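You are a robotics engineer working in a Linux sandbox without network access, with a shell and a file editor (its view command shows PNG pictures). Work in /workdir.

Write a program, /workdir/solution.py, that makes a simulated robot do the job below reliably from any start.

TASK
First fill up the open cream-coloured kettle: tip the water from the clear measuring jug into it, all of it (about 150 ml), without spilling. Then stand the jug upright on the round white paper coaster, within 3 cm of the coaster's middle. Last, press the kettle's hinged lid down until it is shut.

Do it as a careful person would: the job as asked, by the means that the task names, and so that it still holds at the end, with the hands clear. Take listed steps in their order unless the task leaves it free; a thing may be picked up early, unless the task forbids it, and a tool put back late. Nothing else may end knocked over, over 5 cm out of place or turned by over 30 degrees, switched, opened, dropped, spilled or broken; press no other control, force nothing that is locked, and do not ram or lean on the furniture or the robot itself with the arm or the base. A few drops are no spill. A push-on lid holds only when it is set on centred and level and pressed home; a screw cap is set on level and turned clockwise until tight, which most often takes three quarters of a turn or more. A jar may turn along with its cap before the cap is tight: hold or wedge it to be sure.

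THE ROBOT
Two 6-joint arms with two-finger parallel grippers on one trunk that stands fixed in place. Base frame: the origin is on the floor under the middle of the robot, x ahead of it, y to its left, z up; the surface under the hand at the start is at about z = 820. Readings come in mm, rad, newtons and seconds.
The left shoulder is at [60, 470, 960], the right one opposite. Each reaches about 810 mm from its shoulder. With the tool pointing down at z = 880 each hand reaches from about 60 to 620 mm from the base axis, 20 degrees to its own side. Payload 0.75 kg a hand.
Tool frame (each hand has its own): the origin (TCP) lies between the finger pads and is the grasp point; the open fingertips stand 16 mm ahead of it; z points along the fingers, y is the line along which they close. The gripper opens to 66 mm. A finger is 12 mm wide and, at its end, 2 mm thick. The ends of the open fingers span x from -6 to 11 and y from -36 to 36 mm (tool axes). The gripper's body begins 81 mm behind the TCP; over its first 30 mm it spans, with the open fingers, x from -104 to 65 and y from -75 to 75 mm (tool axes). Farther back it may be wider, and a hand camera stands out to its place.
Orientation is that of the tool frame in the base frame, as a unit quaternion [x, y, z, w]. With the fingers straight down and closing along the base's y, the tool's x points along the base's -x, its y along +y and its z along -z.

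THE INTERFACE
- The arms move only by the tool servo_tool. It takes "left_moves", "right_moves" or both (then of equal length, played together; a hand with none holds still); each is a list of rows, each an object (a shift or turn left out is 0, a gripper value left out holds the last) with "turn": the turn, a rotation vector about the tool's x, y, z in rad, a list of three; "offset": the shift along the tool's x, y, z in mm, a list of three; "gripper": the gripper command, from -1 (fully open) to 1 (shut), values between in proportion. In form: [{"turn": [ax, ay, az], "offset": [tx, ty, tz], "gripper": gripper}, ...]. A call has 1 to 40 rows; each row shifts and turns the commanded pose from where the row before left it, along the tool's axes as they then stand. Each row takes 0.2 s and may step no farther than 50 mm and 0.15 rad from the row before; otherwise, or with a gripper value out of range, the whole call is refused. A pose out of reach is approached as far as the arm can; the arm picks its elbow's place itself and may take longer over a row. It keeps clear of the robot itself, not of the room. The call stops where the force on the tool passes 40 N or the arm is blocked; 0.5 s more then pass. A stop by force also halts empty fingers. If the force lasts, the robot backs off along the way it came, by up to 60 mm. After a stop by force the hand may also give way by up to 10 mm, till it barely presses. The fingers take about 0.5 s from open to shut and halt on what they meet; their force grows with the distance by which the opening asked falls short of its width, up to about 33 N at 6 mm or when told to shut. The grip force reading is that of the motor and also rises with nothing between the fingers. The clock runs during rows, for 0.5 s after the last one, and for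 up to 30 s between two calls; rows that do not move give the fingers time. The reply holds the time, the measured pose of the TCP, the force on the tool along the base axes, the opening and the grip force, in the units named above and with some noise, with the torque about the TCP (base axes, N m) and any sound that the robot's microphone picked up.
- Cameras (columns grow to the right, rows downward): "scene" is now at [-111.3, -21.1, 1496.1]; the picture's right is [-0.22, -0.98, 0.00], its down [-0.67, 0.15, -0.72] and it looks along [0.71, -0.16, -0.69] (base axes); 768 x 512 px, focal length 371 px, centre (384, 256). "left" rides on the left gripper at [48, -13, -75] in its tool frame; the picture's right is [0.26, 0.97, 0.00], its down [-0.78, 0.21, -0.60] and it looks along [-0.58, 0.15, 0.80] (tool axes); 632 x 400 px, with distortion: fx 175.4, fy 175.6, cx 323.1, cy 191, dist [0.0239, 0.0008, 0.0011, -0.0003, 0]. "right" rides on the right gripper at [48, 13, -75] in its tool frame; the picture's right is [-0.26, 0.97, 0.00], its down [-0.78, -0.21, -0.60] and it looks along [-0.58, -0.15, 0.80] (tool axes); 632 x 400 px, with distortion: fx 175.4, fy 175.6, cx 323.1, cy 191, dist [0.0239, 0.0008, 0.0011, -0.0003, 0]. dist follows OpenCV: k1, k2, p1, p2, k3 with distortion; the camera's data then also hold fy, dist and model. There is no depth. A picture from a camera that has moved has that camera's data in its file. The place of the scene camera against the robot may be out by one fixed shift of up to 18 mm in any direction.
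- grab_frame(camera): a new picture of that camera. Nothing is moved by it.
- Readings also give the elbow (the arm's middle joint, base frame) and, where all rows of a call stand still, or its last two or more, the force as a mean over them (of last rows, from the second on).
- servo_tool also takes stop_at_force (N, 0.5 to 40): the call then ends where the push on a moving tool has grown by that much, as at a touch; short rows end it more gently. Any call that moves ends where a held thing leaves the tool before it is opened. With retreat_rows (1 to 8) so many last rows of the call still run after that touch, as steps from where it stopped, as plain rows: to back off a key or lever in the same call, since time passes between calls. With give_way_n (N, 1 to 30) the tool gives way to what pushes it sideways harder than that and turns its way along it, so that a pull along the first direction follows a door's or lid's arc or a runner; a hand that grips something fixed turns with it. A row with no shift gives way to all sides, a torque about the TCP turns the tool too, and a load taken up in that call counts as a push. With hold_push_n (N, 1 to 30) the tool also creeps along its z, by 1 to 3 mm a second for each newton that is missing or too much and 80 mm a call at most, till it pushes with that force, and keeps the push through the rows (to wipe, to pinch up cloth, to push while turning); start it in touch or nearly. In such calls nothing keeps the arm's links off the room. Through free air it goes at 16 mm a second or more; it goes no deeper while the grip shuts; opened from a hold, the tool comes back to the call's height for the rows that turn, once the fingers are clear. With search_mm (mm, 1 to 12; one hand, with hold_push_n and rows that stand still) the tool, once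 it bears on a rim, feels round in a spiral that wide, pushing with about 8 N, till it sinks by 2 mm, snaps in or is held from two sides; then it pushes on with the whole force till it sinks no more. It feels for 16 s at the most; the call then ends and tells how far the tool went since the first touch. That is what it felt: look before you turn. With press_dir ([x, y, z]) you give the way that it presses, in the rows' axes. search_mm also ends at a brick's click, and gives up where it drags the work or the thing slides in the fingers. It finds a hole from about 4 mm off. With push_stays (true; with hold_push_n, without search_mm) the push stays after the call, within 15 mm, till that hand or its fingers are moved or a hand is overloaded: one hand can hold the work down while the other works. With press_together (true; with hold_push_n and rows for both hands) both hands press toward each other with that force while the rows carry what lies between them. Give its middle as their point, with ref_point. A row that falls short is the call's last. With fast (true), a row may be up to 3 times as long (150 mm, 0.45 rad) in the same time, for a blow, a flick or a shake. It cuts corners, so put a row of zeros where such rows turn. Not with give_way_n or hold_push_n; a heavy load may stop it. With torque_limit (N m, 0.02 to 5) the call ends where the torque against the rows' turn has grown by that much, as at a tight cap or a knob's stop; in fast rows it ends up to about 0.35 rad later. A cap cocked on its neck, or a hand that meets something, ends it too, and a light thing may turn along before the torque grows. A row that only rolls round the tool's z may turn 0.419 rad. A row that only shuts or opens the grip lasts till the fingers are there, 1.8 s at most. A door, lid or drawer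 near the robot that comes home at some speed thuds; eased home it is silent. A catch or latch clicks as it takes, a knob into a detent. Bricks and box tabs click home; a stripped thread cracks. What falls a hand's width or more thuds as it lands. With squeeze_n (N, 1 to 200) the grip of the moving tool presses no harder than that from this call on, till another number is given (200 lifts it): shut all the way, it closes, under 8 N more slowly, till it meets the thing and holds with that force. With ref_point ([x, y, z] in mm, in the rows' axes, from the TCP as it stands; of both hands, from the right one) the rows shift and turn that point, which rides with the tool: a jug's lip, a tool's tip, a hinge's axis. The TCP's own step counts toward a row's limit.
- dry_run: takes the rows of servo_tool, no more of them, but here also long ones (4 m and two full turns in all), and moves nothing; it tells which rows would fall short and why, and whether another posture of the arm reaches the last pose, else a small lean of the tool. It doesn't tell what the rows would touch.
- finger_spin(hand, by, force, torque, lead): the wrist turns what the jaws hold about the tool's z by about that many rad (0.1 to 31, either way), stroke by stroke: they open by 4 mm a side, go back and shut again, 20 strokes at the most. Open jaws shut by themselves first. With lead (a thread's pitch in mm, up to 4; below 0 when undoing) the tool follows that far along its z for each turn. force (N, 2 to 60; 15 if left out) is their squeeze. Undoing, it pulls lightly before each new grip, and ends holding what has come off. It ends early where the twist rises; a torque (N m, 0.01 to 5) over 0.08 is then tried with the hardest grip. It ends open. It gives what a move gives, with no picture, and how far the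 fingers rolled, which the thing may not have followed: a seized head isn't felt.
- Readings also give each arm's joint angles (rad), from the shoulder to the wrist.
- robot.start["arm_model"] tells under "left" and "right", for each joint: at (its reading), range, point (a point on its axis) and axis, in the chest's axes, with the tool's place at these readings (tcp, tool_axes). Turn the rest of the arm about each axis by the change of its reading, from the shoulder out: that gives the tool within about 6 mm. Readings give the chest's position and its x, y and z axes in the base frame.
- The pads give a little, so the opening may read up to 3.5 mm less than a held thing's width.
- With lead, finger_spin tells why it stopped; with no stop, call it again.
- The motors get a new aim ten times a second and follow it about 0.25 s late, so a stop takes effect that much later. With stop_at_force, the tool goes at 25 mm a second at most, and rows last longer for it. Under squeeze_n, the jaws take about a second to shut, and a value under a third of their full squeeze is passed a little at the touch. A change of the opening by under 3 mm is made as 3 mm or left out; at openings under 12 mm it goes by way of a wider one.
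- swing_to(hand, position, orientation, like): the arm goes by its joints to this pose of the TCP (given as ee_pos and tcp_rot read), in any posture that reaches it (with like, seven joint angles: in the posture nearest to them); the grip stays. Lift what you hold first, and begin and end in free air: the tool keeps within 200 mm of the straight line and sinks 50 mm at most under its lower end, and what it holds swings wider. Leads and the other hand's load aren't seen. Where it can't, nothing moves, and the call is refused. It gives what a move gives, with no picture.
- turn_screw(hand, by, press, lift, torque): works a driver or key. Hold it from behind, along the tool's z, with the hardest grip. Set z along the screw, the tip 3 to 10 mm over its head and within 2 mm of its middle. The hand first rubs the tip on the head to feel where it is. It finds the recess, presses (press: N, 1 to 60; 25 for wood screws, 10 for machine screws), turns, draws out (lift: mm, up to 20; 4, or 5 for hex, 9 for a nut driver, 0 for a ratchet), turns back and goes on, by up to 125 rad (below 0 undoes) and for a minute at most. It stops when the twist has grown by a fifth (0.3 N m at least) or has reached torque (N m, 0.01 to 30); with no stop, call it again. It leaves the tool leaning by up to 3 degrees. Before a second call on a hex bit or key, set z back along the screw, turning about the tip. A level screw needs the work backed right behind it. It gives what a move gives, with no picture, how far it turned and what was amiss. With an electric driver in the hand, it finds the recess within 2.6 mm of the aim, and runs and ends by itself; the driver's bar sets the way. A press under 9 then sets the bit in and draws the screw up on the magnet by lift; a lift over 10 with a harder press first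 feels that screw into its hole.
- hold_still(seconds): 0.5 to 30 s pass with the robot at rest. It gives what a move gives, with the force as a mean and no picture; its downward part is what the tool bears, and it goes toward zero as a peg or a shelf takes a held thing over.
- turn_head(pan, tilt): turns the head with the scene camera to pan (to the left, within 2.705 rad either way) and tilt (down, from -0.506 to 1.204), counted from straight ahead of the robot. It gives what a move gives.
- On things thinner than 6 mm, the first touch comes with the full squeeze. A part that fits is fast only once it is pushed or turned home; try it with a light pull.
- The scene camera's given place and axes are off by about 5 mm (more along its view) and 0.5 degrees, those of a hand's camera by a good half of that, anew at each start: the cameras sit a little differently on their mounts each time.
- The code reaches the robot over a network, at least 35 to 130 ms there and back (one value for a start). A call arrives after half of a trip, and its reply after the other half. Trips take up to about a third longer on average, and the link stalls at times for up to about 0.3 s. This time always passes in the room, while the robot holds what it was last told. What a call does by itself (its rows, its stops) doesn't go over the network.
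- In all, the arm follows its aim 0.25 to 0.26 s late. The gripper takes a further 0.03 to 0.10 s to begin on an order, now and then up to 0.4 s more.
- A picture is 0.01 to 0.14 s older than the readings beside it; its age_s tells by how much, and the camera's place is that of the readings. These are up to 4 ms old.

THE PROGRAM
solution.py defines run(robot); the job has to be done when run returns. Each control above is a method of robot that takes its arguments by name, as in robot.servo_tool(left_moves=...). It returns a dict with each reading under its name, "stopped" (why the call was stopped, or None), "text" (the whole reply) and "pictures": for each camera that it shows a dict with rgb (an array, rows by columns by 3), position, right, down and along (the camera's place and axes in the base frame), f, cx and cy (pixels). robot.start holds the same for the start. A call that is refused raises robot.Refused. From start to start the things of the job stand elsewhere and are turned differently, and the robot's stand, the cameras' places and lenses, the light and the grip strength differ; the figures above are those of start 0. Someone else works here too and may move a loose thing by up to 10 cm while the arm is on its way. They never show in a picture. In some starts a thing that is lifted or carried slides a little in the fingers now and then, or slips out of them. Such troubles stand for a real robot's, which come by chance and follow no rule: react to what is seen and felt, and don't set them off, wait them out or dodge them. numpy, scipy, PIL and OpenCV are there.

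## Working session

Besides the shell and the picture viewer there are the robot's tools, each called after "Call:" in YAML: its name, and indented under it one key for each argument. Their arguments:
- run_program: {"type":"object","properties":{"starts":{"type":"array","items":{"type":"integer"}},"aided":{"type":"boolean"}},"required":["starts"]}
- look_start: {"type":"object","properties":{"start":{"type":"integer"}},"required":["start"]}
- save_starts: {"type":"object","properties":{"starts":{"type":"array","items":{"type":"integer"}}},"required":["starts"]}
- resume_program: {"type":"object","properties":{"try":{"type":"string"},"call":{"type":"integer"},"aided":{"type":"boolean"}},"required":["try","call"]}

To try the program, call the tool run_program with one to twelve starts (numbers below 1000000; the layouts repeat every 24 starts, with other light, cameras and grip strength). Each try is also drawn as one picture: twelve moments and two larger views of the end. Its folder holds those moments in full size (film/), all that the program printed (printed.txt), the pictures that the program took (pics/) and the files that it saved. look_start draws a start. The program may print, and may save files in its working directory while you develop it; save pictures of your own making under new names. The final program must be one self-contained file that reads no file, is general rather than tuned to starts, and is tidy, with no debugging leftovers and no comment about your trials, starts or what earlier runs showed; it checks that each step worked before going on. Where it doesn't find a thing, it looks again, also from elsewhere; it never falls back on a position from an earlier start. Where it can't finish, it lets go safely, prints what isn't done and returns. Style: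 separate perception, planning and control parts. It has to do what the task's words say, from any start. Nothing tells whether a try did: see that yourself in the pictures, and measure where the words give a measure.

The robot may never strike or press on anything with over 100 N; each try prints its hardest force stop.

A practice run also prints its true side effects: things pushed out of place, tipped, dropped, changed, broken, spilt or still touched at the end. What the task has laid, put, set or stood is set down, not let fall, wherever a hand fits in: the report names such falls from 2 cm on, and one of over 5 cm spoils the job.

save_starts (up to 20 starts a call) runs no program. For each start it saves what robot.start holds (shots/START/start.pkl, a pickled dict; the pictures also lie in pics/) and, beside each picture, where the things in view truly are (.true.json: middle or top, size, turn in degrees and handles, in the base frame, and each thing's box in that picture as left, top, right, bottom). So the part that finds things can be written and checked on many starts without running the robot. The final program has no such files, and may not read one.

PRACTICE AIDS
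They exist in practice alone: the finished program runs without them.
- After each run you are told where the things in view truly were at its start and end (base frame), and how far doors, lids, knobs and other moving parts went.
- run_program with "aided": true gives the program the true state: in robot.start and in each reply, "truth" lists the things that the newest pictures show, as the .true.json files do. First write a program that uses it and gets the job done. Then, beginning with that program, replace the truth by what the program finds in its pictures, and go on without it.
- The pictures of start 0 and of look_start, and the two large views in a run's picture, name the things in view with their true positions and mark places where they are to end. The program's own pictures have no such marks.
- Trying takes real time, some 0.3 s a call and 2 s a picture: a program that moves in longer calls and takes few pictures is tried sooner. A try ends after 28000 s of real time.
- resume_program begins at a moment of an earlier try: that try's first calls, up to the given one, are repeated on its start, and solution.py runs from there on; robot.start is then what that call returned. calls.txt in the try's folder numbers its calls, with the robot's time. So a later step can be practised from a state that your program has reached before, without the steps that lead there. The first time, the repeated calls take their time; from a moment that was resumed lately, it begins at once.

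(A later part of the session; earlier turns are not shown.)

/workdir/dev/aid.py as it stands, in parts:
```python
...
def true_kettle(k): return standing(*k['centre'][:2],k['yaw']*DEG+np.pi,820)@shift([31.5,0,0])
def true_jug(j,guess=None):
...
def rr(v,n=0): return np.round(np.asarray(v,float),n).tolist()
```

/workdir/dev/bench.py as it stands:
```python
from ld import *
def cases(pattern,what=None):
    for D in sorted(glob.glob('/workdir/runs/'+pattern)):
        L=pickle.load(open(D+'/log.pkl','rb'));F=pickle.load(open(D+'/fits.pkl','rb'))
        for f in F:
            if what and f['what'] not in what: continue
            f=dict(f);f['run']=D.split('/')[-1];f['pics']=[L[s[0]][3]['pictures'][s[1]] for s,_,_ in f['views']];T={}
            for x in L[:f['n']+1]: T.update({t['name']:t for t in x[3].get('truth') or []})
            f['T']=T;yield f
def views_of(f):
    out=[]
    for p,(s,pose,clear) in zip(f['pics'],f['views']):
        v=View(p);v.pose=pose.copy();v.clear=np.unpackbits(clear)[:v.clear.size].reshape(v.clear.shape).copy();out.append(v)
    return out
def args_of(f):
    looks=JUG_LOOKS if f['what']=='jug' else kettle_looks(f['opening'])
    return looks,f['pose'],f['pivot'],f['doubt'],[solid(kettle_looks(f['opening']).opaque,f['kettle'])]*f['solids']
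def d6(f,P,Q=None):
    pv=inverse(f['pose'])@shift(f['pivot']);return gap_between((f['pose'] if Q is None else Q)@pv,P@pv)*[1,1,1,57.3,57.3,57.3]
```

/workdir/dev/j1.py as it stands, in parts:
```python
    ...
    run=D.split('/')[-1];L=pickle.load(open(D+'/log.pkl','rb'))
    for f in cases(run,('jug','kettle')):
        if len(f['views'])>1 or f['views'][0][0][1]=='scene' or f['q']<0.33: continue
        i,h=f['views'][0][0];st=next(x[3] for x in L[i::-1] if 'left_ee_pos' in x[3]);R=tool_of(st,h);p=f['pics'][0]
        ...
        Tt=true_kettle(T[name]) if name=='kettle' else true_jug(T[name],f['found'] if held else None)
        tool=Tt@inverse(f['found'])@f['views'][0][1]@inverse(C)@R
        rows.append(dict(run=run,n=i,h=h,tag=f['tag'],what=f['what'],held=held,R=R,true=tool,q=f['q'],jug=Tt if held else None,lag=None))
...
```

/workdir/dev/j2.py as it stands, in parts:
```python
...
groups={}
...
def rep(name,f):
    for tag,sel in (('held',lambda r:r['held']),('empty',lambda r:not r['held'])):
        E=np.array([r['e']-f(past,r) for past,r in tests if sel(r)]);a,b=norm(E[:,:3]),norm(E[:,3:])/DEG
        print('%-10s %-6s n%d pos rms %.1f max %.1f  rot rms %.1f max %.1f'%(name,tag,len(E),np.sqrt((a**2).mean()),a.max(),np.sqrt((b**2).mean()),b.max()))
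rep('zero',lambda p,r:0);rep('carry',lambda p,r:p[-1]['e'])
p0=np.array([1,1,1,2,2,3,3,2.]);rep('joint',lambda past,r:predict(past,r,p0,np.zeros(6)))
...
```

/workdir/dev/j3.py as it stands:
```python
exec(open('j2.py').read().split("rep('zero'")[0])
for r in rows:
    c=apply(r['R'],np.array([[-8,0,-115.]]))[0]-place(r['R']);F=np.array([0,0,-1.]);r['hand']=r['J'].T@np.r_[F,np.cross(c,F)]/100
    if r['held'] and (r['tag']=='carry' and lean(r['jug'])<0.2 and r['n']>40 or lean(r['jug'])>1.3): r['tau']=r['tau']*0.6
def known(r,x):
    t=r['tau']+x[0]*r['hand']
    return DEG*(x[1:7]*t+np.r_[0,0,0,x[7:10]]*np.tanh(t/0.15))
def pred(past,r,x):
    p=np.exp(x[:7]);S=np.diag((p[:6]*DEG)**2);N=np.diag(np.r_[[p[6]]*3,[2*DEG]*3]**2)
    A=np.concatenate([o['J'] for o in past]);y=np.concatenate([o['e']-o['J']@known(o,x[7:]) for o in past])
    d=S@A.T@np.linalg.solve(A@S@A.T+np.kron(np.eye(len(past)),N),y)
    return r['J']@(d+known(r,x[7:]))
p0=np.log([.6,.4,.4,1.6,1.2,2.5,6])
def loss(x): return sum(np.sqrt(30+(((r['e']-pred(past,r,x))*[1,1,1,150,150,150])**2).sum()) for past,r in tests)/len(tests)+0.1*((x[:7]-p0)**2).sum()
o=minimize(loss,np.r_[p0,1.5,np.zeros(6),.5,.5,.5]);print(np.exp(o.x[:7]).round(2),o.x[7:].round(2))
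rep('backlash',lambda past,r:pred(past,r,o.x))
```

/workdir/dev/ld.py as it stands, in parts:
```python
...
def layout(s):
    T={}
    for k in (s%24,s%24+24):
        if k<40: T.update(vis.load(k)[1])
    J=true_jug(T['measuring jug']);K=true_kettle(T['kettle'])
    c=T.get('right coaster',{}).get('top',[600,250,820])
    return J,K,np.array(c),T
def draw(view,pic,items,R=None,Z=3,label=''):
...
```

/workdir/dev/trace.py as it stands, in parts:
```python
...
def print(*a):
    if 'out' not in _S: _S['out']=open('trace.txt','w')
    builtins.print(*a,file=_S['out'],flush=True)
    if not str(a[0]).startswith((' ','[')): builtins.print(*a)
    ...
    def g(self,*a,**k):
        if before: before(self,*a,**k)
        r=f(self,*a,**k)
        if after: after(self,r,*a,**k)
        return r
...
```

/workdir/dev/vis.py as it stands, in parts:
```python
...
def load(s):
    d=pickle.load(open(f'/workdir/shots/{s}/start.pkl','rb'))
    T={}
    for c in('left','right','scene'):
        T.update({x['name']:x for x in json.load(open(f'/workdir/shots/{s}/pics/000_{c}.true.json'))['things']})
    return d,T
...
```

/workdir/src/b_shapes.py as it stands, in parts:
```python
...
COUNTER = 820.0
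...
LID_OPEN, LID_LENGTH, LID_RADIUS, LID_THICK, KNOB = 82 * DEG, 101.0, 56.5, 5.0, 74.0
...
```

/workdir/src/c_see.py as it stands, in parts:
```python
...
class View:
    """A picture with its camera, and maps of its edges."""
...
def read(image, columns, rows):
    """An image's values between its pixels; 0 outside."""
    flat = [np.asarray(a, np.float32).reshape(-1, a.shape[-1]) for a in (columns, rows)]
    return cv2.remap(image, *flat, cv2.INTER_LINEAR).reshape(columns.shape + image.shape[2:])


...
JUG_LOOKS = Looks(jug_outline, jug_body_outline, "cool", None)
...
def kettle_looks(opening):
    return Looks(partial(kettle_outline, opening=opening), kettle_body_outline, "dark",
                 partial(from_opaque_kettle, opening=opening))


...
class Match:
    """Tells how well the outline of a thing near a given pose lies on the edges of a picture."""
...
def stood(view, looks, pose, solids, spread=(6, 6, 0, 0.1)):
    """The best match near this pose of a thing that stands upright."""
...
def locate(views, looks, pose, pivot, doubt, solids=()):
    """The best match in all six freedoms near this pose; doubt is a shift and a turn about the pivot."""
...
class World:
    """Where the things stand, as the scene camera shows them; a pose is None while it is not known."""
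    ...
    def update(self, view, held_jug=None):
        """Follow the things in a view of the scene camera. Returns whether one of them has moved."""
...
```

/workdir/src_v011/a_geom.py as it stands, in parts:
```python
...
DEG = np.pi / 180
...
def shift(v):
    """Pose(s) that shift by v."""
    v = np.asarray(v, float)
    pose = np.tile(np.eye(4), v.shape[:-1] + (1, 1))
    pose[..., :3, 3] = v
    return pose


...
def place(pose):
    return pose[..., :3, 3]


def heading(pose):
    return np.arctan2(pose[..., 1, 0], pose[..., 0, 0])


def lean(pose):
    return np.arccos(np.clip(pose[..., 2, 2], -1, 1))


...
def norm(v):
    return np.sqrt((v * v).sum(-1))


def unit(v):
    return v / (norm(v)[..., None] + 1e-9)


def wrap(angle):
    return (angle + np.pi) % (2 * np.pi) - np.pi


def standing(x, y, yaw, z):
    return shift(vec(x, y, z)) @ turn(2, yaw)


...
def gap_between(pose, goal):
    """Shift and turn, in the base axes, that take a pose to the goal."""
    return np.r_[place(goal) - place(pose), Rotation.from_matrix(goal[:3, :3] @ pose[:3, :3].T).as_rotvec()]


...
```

View /workdir/dev/m1.png

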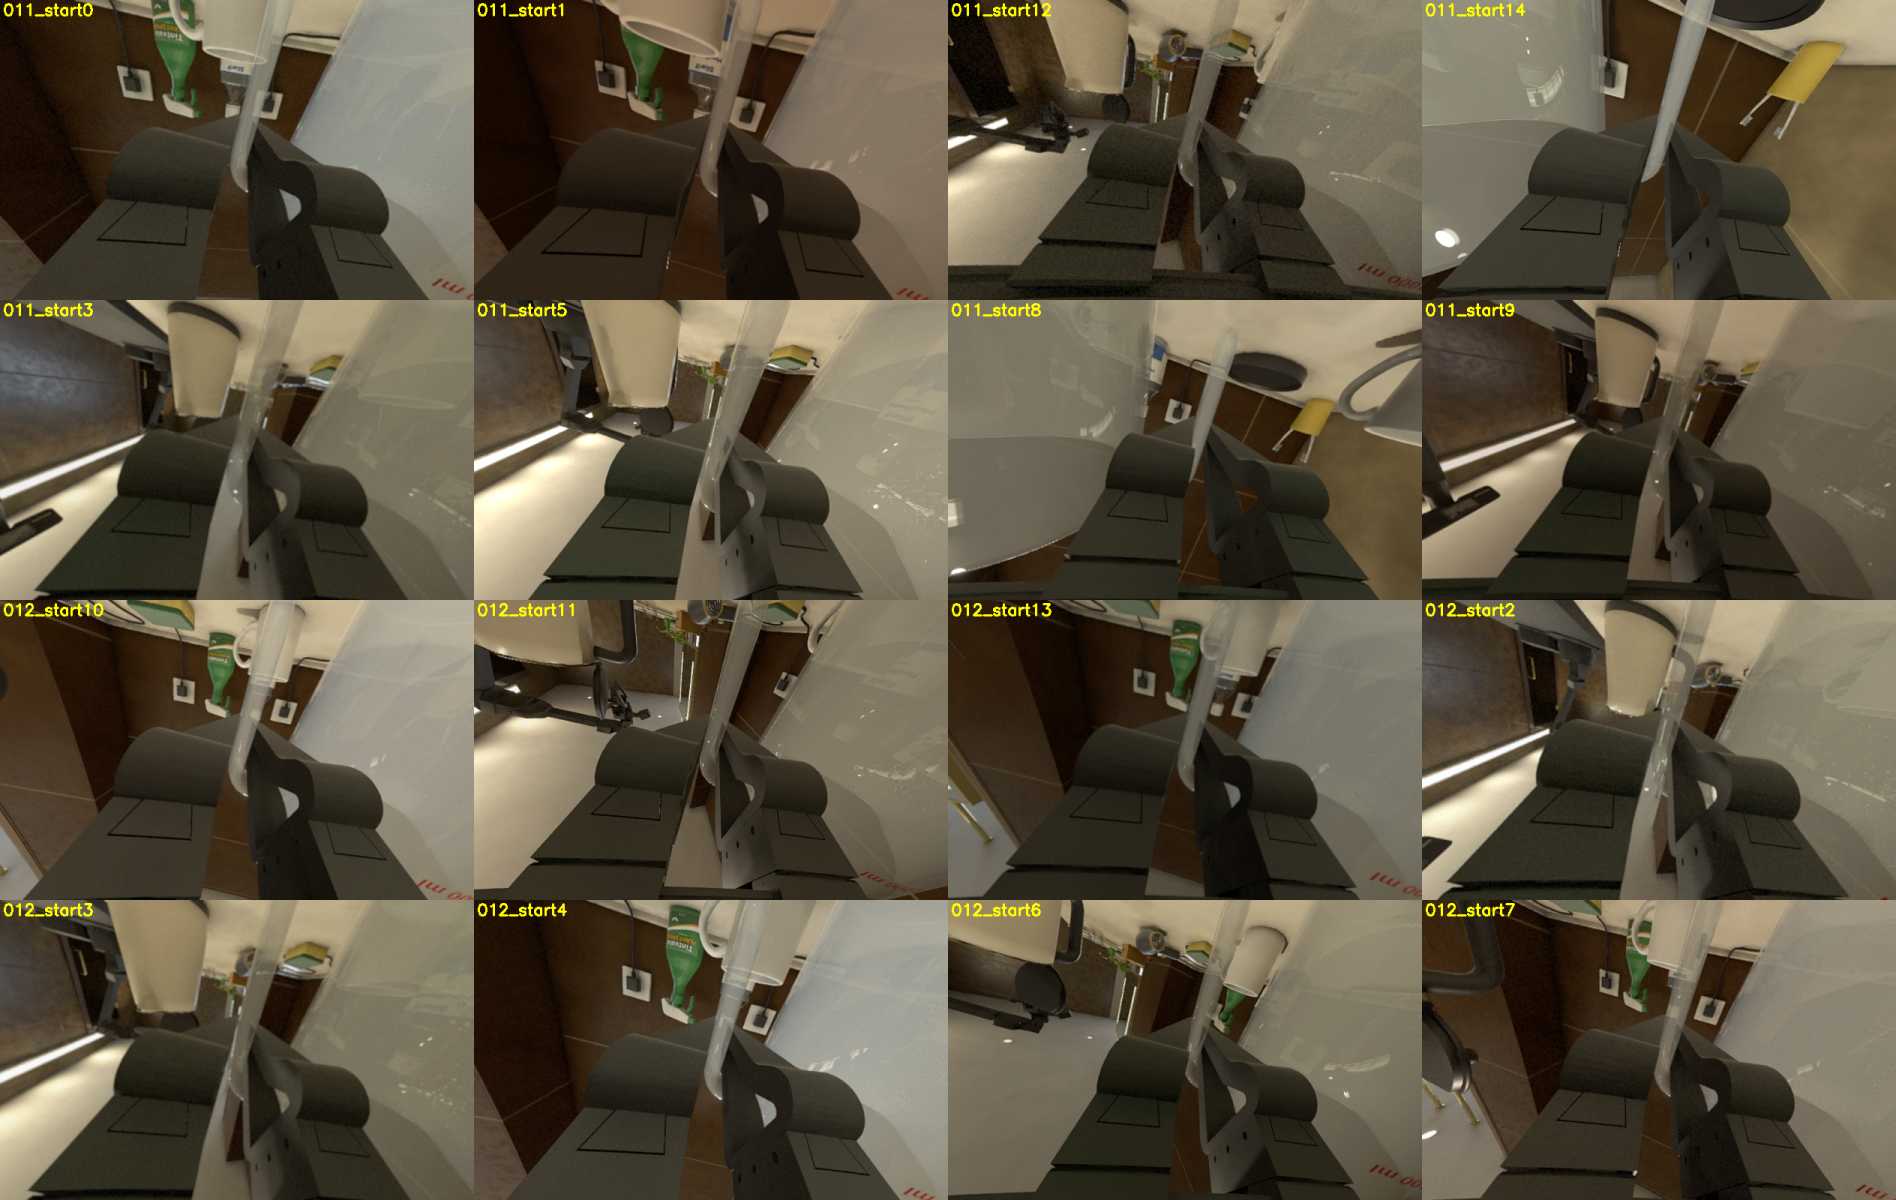

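```bash
cd /workdir/dev && cat > s3.py <<'E'
from bench import *
C=pickle.load(open('s2.pkl','rb'))
def trial(name,fn,show=False):
    out=[]
    for f,h,s in C:
        v=views_of(f);looks,pose,pivot,doubt,solids=args_of(f);Jt=true_jug(f['T']['measuring jug'],pose)
        off=(place(f['kettle'])-place(true_kettle(f['T']['kettle'])))
        P=fn(v,pose,solids,f,h);a=shift([0,0,90]);g=gap_between(P@a,shift(off)@Jt@a)
        out.append([norm(g[:2]),g[2],norm(g[3:5])/DEG,g[5]/DEG])
        if show: print(f['run'],f['n'],rr(g*[1,1,1,57,57,57],1))
    o=np.abs(out);print('%-14s'%name,'rms',np.sqrt((o**2).mean(0)).round(1),'max',o.max(0).round(1),flush=True)
trial('prior',lambda v,p,s,f,h:p)
for d in ((9,.03),(9,.06),(9,.09),(7,.12)):
    trial('mid%s'%(d,),lambda v,p,s,f,h:locate(v,JUG_LOOKS,p,f['pivot'],d,s).pose)
    trial('tcp%s'%(d,),lambda v,p,s,f,h:locate(v,JUG_LOOKS,p,h['pivot'],d,s).pose,d==(9,.09))
E
python3 s3.py
```

```text
prior          rms [10.4  8.8  3.8  3.5] max [22.5 26.5  8.5  8.6]
mid(9, 0.03)   rms [7.2 6.  3.6 3.3] max [14.2 16.1  8.9  8.7]
tcp(9, 0.03)   rms [7.2 6.  3.5 3.2] max [14.1 15.8  8.7  8.1]
mid(9, 0.06)   rms [6.8 6.  3.9 3. ] max [12.9 15.8  9.   9.1]
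tcp(9, 0.06)   rms [6.8 6.  4.  2.8] max [14.2 15.6  9.2  7.5]
mid(9, 0.09)   rms [6.4 6.1 4.5 2.8] max [12.9 16.  13.   9.4]
011_start0 47 [6.0, -5.2, -3.4, -1.0, -0.3, -2.9]
011_start0 73 [-7.3, -11.3, 0.1, 0.2, 3.6, -0.8]
011_start1 51 [8.8, -4.2, -8.0, 0.6, 0.6, 1.6]
011_start1 76 [5.5, -8.5, -6.0, -1.3, 0.9, -1.0]
011_start12 17 [3.5, -0.4, -4.3, -0.2, -0.0, -1.0]
011_start12 71 [3.6, 2.4, -4.5, 3.8, 0.9, 2.1]
011_start12 96 [6.1, 1.5, -5.8, -0.5, -1.6, 0.5]
011_start14 17 [-0.4, -2.4, 3.4, 1.9, -1.2, -4.6]
011_start14 73 [0.8, 2.0, -2.8, 0.2, 1.2, 1.6]
011_start3 46 [-8.0, 0.7, 0.1, -0.1, -0.5, -2.1]
011_start5 50 [1.7, -4.1, -10.2, 1.0, -0.7, -1.7]
011_start8 22 [8.2, 0.0, -9.5, -0.5, 1.1, -2.3]
011_start8 74 [-1.3, 0.3, -5.9, -1.5, -0.8, -1.4]
011_start9 46 [-1.9, -2.2, -5.6, -8.6, -0.6, -2.8]
012_start10 52 [-3.7, -4.2, 3.3, 1.1, 5.8, 4.5]
012_start10 76 [-4.1, -1.6, -1.2, 1.6, 1.0, 2.4]
012_start11 54 [-1.6, 2.1, -4.4, -0.6, 0.7, 1.4]
012_start13 17 [-2.5, -5.3, -1.3, -0.4, -0.5, -0.1]
012_start13 77 [4.6, 0.2, -13.5, -2.6, -12.5, 7.9]
012_start13 100 [-4.5, -5.0, -4.0, 0.5, 1.4, 1.0]
012_start2 51 [-3.6, 2.0, -3.2, -9.0, -1.0, -0.4]
012_start3 51 [-8.7, -0.1, -0.5, 0.6, -0.7, -1.2]
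012_start4 55 [-3.9, -7.3, 2.2, 0.9, 6.1, -0.8]
012_start4 81 [-6.4, -4.1, -2.4, 0.2, 1.2, 3.1]
012_start6 57 [3.6, -0.8, -12.8, -3.0, 9.3, 6.5]
012_start7 51 [2.5, -3.6, -3.9, 3.0, 1.3, 3.7]
012_start7 75 [-0.8, -6.8, -4.6, 0.8, 1.5, 1.7]
tcp(9, 0.09)   rms [6.5 5.8 4.6 2.9] max [13.4 13.5 12.9  7.9]
mid(7, 0.12)   rms [6.5 6.2 4.6 2.9] max [12.9 16.6 13.3 10.2]
tcp(7, 0.12)   rms [7.  6.  4.7 3.3] max [13.3 14.5 12.9  9.2]
```

```bash
cd /workdir/dev && cat > s4.py <<'E'
from bench import *
C=pickle.load(open('s2.pkl','rb'));ims=[]
for f,h,s in C:
    if (f['run'],f['n']) in (('012_start6',57),('012_start13',77),('012_start2',51)):
        v=views_of(f);looks,pose,pivot,doubt,solids=args_of(f);Jt=true_jug(f['T']['measuring jug'],pose)
        a=locate(v,JUG_LOOKS,pose,h['pivot'],(9,.09),solids);b=locate(v,JUG_LOOKS,Jt,pivot,(12,.005),solids)
        print(f['run'],a.quality,b.quality,rr(gap_between(pose,a.pose)*[1,1,1,57,57,57]),rr(gap_between(pose,b.pose)*[1,1,1,57,57,57]),f['T']['measuring jug'])
        for P,l in((a.pose,'fit'),(b.pose,'true turn')): ims.append(draw(v[0],f['pics'][0],[(Match(v[0],JUG_LOOKS,P),P)],60,4,l))
cv2.imwrite('m1.png',np.hstack([np.vstack(ims[i:i+2]) for i in range(0,len(ims),2)]))
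E
python3 s4.py
```

```text
012_start13 0.5296684654294864 0.30863735 [-7.0, -16.0, -12.0, -3.0, 6.0, -2.0] [24.0, -23.0, -22.0, -5.0, -7.0, 5.0] {'name': 'measuring jug', 'centre': [428.0, 108.0, 916.0], 'size': [173.0, 120.0, 145.0], 'yaw': -99.0, 'tilt': 9, 'foot_top_z': [829.0, 1002.0], 'handles': [[416.0, 30.0, 930.0]]}
012_start2 0.4754967222141337 0.2486969457544013 [-1.0, 1.0, -2.0, 5.0, 1.0, -5.0] [3.0, -5.0, -6.0, -4.0, -0.0, -5.0] {'name': 'measuring jug', 'centre': [466.0, 221.0, 946.0], 'size': [173.0, 120.0, 145.0], 'yaw': -176.0, 'tilt': 5, 'foot_top_z': [866.0, 1025.0], 'handles': [[386.0, 216.0, 955.0]]}
012_start6 0.39646394537467333 0.47409423873807105 [-1.0, 14.0, 4.0, 1.0, -1.0, 2.0] [-1.0, 15.0, -3.0, -1.0, 8.0, 9.0] {'name': 'measuring jug', 'centre': [591.0, 331.0, 941.0], 'size': [173.0, 120.0, 145.0], 'yaw': -151.0, 'tilt': 9, 'foot_top_z': [854.0, 1028.0], 'handles': [[522.0, 293.0, 960.0]]}
```

View /workdir/dev/m1.png

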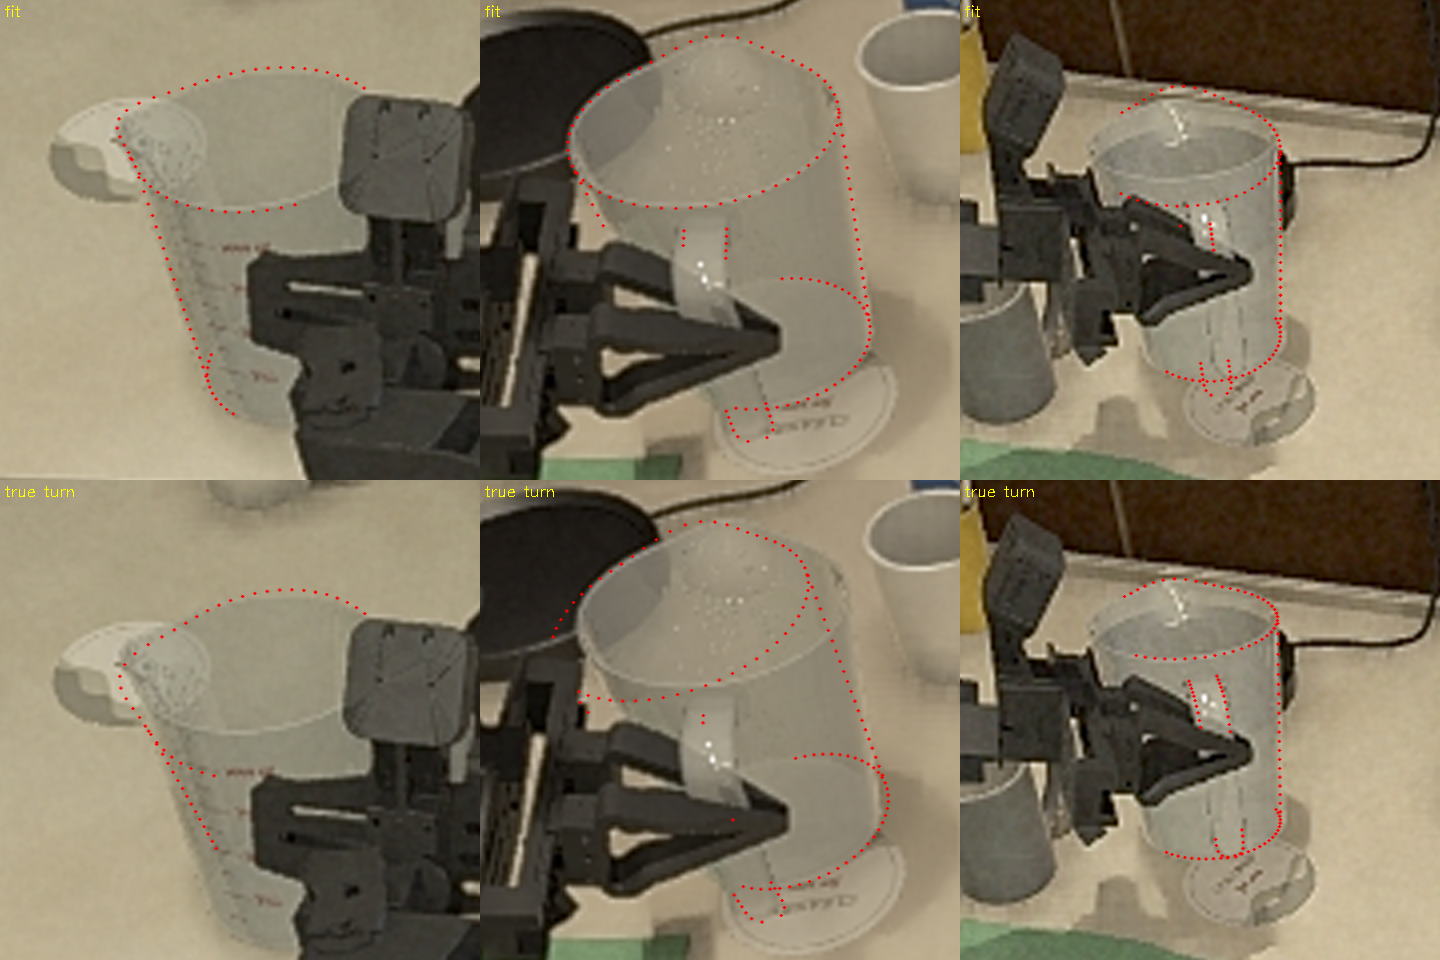

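```bash
cd /workdir/dev && python3 - <<'E'
s=open('j1.py').read()
s=s.replace("    for f in cases(run,('jug','kettle')):\n","    F=list(cases(run,('jug','kettle')))\n    for fi,f in enumerate(F):\n")
s=s.replace("        tool=Tt@inverse","""        if held and name!='kettle':
            g=next((g for g in F[fi+1:fi+3] if g['what']=='jug' and g['views'][0][0][1]=='scene' and norm(place(g['pose'])-place(f['found']))<3),None)
            if g is not None:
                a=args_of(g);Tt=true_jug(T[name],locate(views_of(g),a[0],a[1],f['pivot'],(12,.1),a[4]).pose)
            elif lean(Tt)>0.2: continue
        tool=Tt@inverse""")
open('j1.py','w').write(s)
E
time python3 j1.py; python3 j2.py | head -14; python3 j3.py
```

```text
zero       held   n43 pos rms 13.3 max 33.5  rot rms 5.8 max 12.0
zero       empty  n26 pos rms 12.8 max 32.7  rot rms 3.7 max 6.1
carry      held   n43 pos rms 11.9 max 30.4  rot rms 5.4 max 14.2
carry      empty  n26 pos rms 17.2 max 37.7  rot rms 4.9 max 8.5
joint      held   n43 pos rms 8.4 max 18.4  rot rms 4.5 max 11.6
joint      empty  n26 pos rms 14.2 max 36.3  rot rms 2.9 max 5.1
lastonly   held   n43 pos rms 10.9 max 29.2  rot rms 4.8 max 11.6
lastonly   empty  n26 pos rms 14.5 max 36.3  rot rms 3.1 max 5.1
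[0.63 0.25 0.32 1.98 0.86 2.87 6.36] [ 0.   -0.04  0.08  0.58  0.76 -0.22]
tuned      held   n43 pos rms 7.4 max 16.3  rot rms 4.3 max 10.2
tuned      empty  n26 pos rms 12.5 max 33.7  rot rms 2.7 max 4.6
tuned0     held   n43 pos rms 8.3 max 18.8  rot rms 4.4 max 11.1
tuned0     empty  n26 pos rms 12.5 max 33.7  rot rms 2.8 max 4.6
011_start0 18 right tilt 37.0 e [3.0, -11.0, -4.0, 2.0, 1.0, -2.0] rest [1.0, -7.0, -2.0, 3.0, 0.0, -2.0] tau [1.7, -0.1, -0.4]
[0.65 0.26 0.3  1.95 0.84 3.16 6.28] [ 0.22  0.   -0.05  0.09  0.53 -0.29  2.06 -0.03  0.91 -1.15]
backlash   held   n43 pos rms 7.7 max 16.9  rot rms 4.2 max 10.0
backlash   empty  n26 pos rms 12.3 max 33.7  rot rms 2.7 max 4.7
real	0m27.789s
user	0m52.113s
sys	0m1.129s
```

```bash
cd /workdir/dev && cat > j4.py <<'E'
exec(open('j2.py').read().split("rep('zero'")[0])
def stations(rs):
    out=[]
    for r in rs: out=[o for o in out if norm(o['qq']-r['qq'])>0.4]+[r]
    return out
tests=[(stations(g[:i]),r) for g in groups.values() for i,r in enumerate(g) if i and norm(r['qq']-g[i-1]['qq'])>0.5]
def pred(past,r,x):
    p=np.exp(x);loc=np.r_[[p[6]]*3,[p[7]*DEG]*3]**2
    def cov(a,b): return (a['J']*(p[:6]*DEG)**2)@b['J'].T+np.diag(loc)*np.exp(-norm(a['qq']-b['qq'])/p[8])+np.diag([p[9]**2]*3+[0]*3)
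    K=np.block([[cov(a,b) for b in past] for a in past])+np.diag(np.tile(np.r_[2,2,2,[1*DEG]*3]**2,len(past)))
    return np.hstack([cov(r,b) for b in past])@np.linalg.solve(K,np.concatenate([b['e'] for b in past]))
p0=np.log([.6,.4,.4,1.6,1.2,2.5,6,2,1,3])
def loss(x): return sum(np.sqrt(30+(((r['e']-pred(past,r,x))*[1,1,1,150,150,150])**2).sum()) for past,r in tests)/len(tests)+0.1*((x-p0)**2).sum()
rep('p0',lambda past,r:pred(past,r,p0))
o=minimize(loss,p0,options=dict(maxiter=15));print(np.exp(o.x).round(2))
rep('gp',lambda past,r:pred(past,r,o.x))
E
OMP_NUM_THREADS=1 python3 j4.py
```

```text
p0         held   n45 pos rms 7.7 max 18.3  rot rms 4.3 max 11.1
p0         empty  n26 pos rms 12.5 max 34.3  rot rms 2.9 max 4.8
[0.59 0.29 0.32 2.3  0.86 3.41 4.93 2.11 1.26 3.86]
gp         held   n45 pos rms 7.3 max 16.8  rot rms 4.2 max 11.2
gp         empty  n26 pos rms 12.4 max 34.3  rot rms 2.9 max 4.8
```

```bash
cd /workdir/dev && cat > s5.py <<'E'
from bench import *
for D in sorted(glob.glob('/workdir/runs/01[1-9]_*')):
    run=D.split('/')[-1];F=[f for f in cases(run,('world',)) if f['held'] is None and f['state']['jug'] is not None and f['state']['coaster'] is not None and norm(place(f['state']['jug'])-place(f['state']['coaster']))<60]
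    if not F: continue
    f=F[0];v=views_of(f)[0];s=f['state'];c=place(s['coaster']);Jt=true_jug(f['T']['measuring jug'])
    if 'right coaster' not in f['T']: print(run,'no truth');ct=np.array(layout(int(run.split('start')[1]))[2])
    else: ct=np.array(f['T']['right coaster']['top'])
    P=standing(*(c+place(Jt)-ct)[:2],heading(Jt),COUNTER)
    a=stood(v,JUG_LOOKS,P,(),(8,8,0,.03));eye=place(v.pose);out=[]
    for sz in (8,15):
        b=stood(v,JUG_LOOKS,a.pose,(),(sz,sz,sz,.03));p=place(b.pose);p=eye+(p-eye)*(COUNTER-eye[2])/(p[2]-eye[2]);out+=[rr((p-place(P))[:2]),round(float(b.quality),2),rr(place(b.pose)[2]-820)]
    w=World();w.__dict__.update(s);w.update(v)
    print(run,'true',rr((place(Jt)-ct)[:2]),'bias',rr((place(a.pose)-place(P))[:2]),round(float(a.quality),2),'foot',*out,'| track',rr((place(w.jug)-place(P))[:2]),rr(wrap(heading(w.jug)-heading(Jt))/DEG),'prior',rr((place(s['jug'])-place(P))[:2]),rr(wrap(heading(s['jug'])-heading(Jt))/DEG),'coaster moved',rr(place(w.coaster)-c)[:2])
E
python3 s5.py
```

```text
011_start0 true [-4.0, -4.0] bias [5.0, 6.0] 0.56 foot [5.0, 6.0] 0.58 5.0 [4.0, 6.0] 0.59 8.0 | track [5.0, 6.0] 2.0 prior [10.0, 1.0] 0.0 coaster moved [0.0, 0.0]
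011_start1 true [-0.0, -6.0] bias [4.0, 6.0] 0.51 foot [3.0, 6.0] 0.53 3.0 [3.0, 6.0] 0.53 6.0 | track [4.0, 6.0] 2.0 prior [1.0, 4.0] -0.0 coaster moved [0.0, 0.0]
011_start12 true [12.0, -3.0] bias [4.0, 3.0] 0.43 foot [4.0, 3.0] 0.43 -1.0 [5.0, 4.0] 0.43 -3.0 | track [3.0, 3.0] 0.0 prior [-6.0, 5.0] -1.0 coaster moved [0.0, 0.0]
011_start14 true [2.0, -2.0] bias [-2.0, -1.0] 0.49 foot [-2.0, -1.0] 0.49 1.0 [-2.0, -1.0] 0.49 2.0 | track [-2.0, -1.0] -0.0 prior [-0.0, 1.0] -1.0 coaster moved [0.0, 0.0]
011_start3 true [-2.0, -3.0] bias [4.0, 1.0] 0.55 foot [5.0, 1.0] 0.55 -0.0 [5.0, 1.0] 0.55 -0.0 | track [5.0, 2.0] -1.0 prior [9.0, 3.0] 0.0 coaster moved [0.0, 0.0]
011_start5 true [2.0, -6.0] bias [6.0, 4.0] 0.42 foot [7.0, 4.0] 0.43 4.0 [5.0, 4.0] 0.44 9.0 | track [6.0, 5.0] 1.0 prior [0.0, 4.0] 3.0 coaster moved [0.0, 0.0]
011_start8 true [-4.0, 2.0] bias [4.0, 1.0] 0.53 foot [3.0, 1.0] 0.54 3.0 [3.0, 1.0] 0.54 5.0 | track [4.0, 1.0] 2.0 prior [7.0, -0.0] 4.0 coaster moved [0.0, 0.0]
011_start9 true [0.0, -6.0] bias [6.0, 4.0] 0.44 foot [6.0, 3.0] 0.45 4.0 [5.0, 3.0] 0.46 7.0 | track [6.0, 4.0] -1.0 prior [2.0, 5.0] 2.0 coaster moved [0.0, 0.0]
012_start10 true [3.0, 8.0] bias [4.0, 3.0] 0.55 foot [5.0, 3.0] 0.55 -1.0 [5.0, 3.0] 0.55 -1.0 | track [4.0, 3.0] 2.0 prior [2.0, -10.0] 3.0 coaster moved [0.0, 0.0]
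012_start11 true [7.0, -3.0] bias [6.0, 3.0] 0.42 foot [6.0, 3.0] 0.42 0.0 [5.0, 3.0] 0.42 1.0 | track [5.0, 2.0] -0.0 prior [-3.0, 1.0] -2.0 coaster moved [0.0, 0.0]
012_start13 true [13.0, 2.0] bias [0.0, 0.0] 0.54 foot [0.0, 0.0] 0.54 -0.0 [0.0, 0.0] 0.54 0.0 | track [-1.0, -0.0] 1.0 prior [-8.0, -3.0] -0.0 coaster moved [0.0, 0.0]
012_start2 true [6.0, -0.0] bias [8.0, 0.0] 0.48 foot [8.0, 0.0] 0.48 2.0 [7.0, -0.0] 0.48 3.0 | track [8.0, 0.0] -1.0 prior [2.0, 0.0] -3.0 coaster moved [0.0, 0.0]
012_start3 true [1.0, -1.0] bias [8.0, 1.0] 0.52 foot [9.0, 1.0] 0.52 0.0 [9.0, 1.0] 0.52 0.0 | track [8.0, 2.0] 1.0 prior [6.0, 2.0] 4.0 coaster moved [0.0, 0.0]
012_start4 true [6.0, -9.0] bias [2.0, 6.0] 0.51 foot [2.0, 6.0] 0.51 2.0 [2.0, 6.0] 0.52 3.0 | track [2.0, 6.0] -0.0 prior [-1.0, 7.0] -3.0 coaster moved [0.0, 0.0]
012_start6 true [22.0, 16.0] bias [13.0, 1.0] 0.41 foot [13.0, 1.0] 0.42 3.0 [12.0, 1.0] 0.43 8.0 | track [14.0, 2.0] -26.0 prior [-10.0, -16.0] -6.0 coaster moved [0.0, 0.0]
012_start7 true [6.0, 6.0] bias [7.0, 1.0] 0.44 foot [7.0, 1.0] 0.44 2.0 [7.0, 1.0] 0.44 3.0 | track [7.0, 0.0] 0.0 prior [-1.0, -7.0] -1.0 coaster moved [0.0, 0.0]
```

```bash
cd /workdir/dev && cat > s6.py <<'E'
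from ld import *
R=[]
for s in range(40):
    st=vis.load(s)[0];v=View(st['pictures']['scene']);J,K,C,T=layout(s);eye=place(v.pose)
    j=stood(v,JUG_LOOKS,J,(),(14,14,0,.03));k=stood(v,kettle_looks(LID_OPEN),K,(),(14,14,0,.03));w=World();w.update(v)
    def rad(e,p): u=unit((p-eye)*[1,1,0]);return [e@u,np.cross(u,e)[2]]
    R.append(rad(place(w.jug)-place(J),place(J))+rad(place(w.kettle)-place(K),place(K))+(rad(place(w.coaster)-C,C) if w.coaster is not None and 'right coaster' in T else [np.nan]*2))
R=np.array(R);print(np.nanmean(R,0).round(1),np.nanstd(R,0).round(1));print('jug-coaster',np.nanmean(R[:,0]-R[:,4]),np.nanstd(R[:,0]-R[:,4]),'jug-kettle',np.mean(R[:,0]-R[:,2]),np.std(R[:,0]-R[:,2]))
E
python3 s6.py
```

```text
[ 6.5  1.   4.5 -0.6  4.6 -2. ] [8.4 8.  8.8 7.4 9.  9.4]
jug-coaster 0.5850422577919863 3.3257039870268192 jug-kettle 1.9570365229306539 5.041632816702047
```

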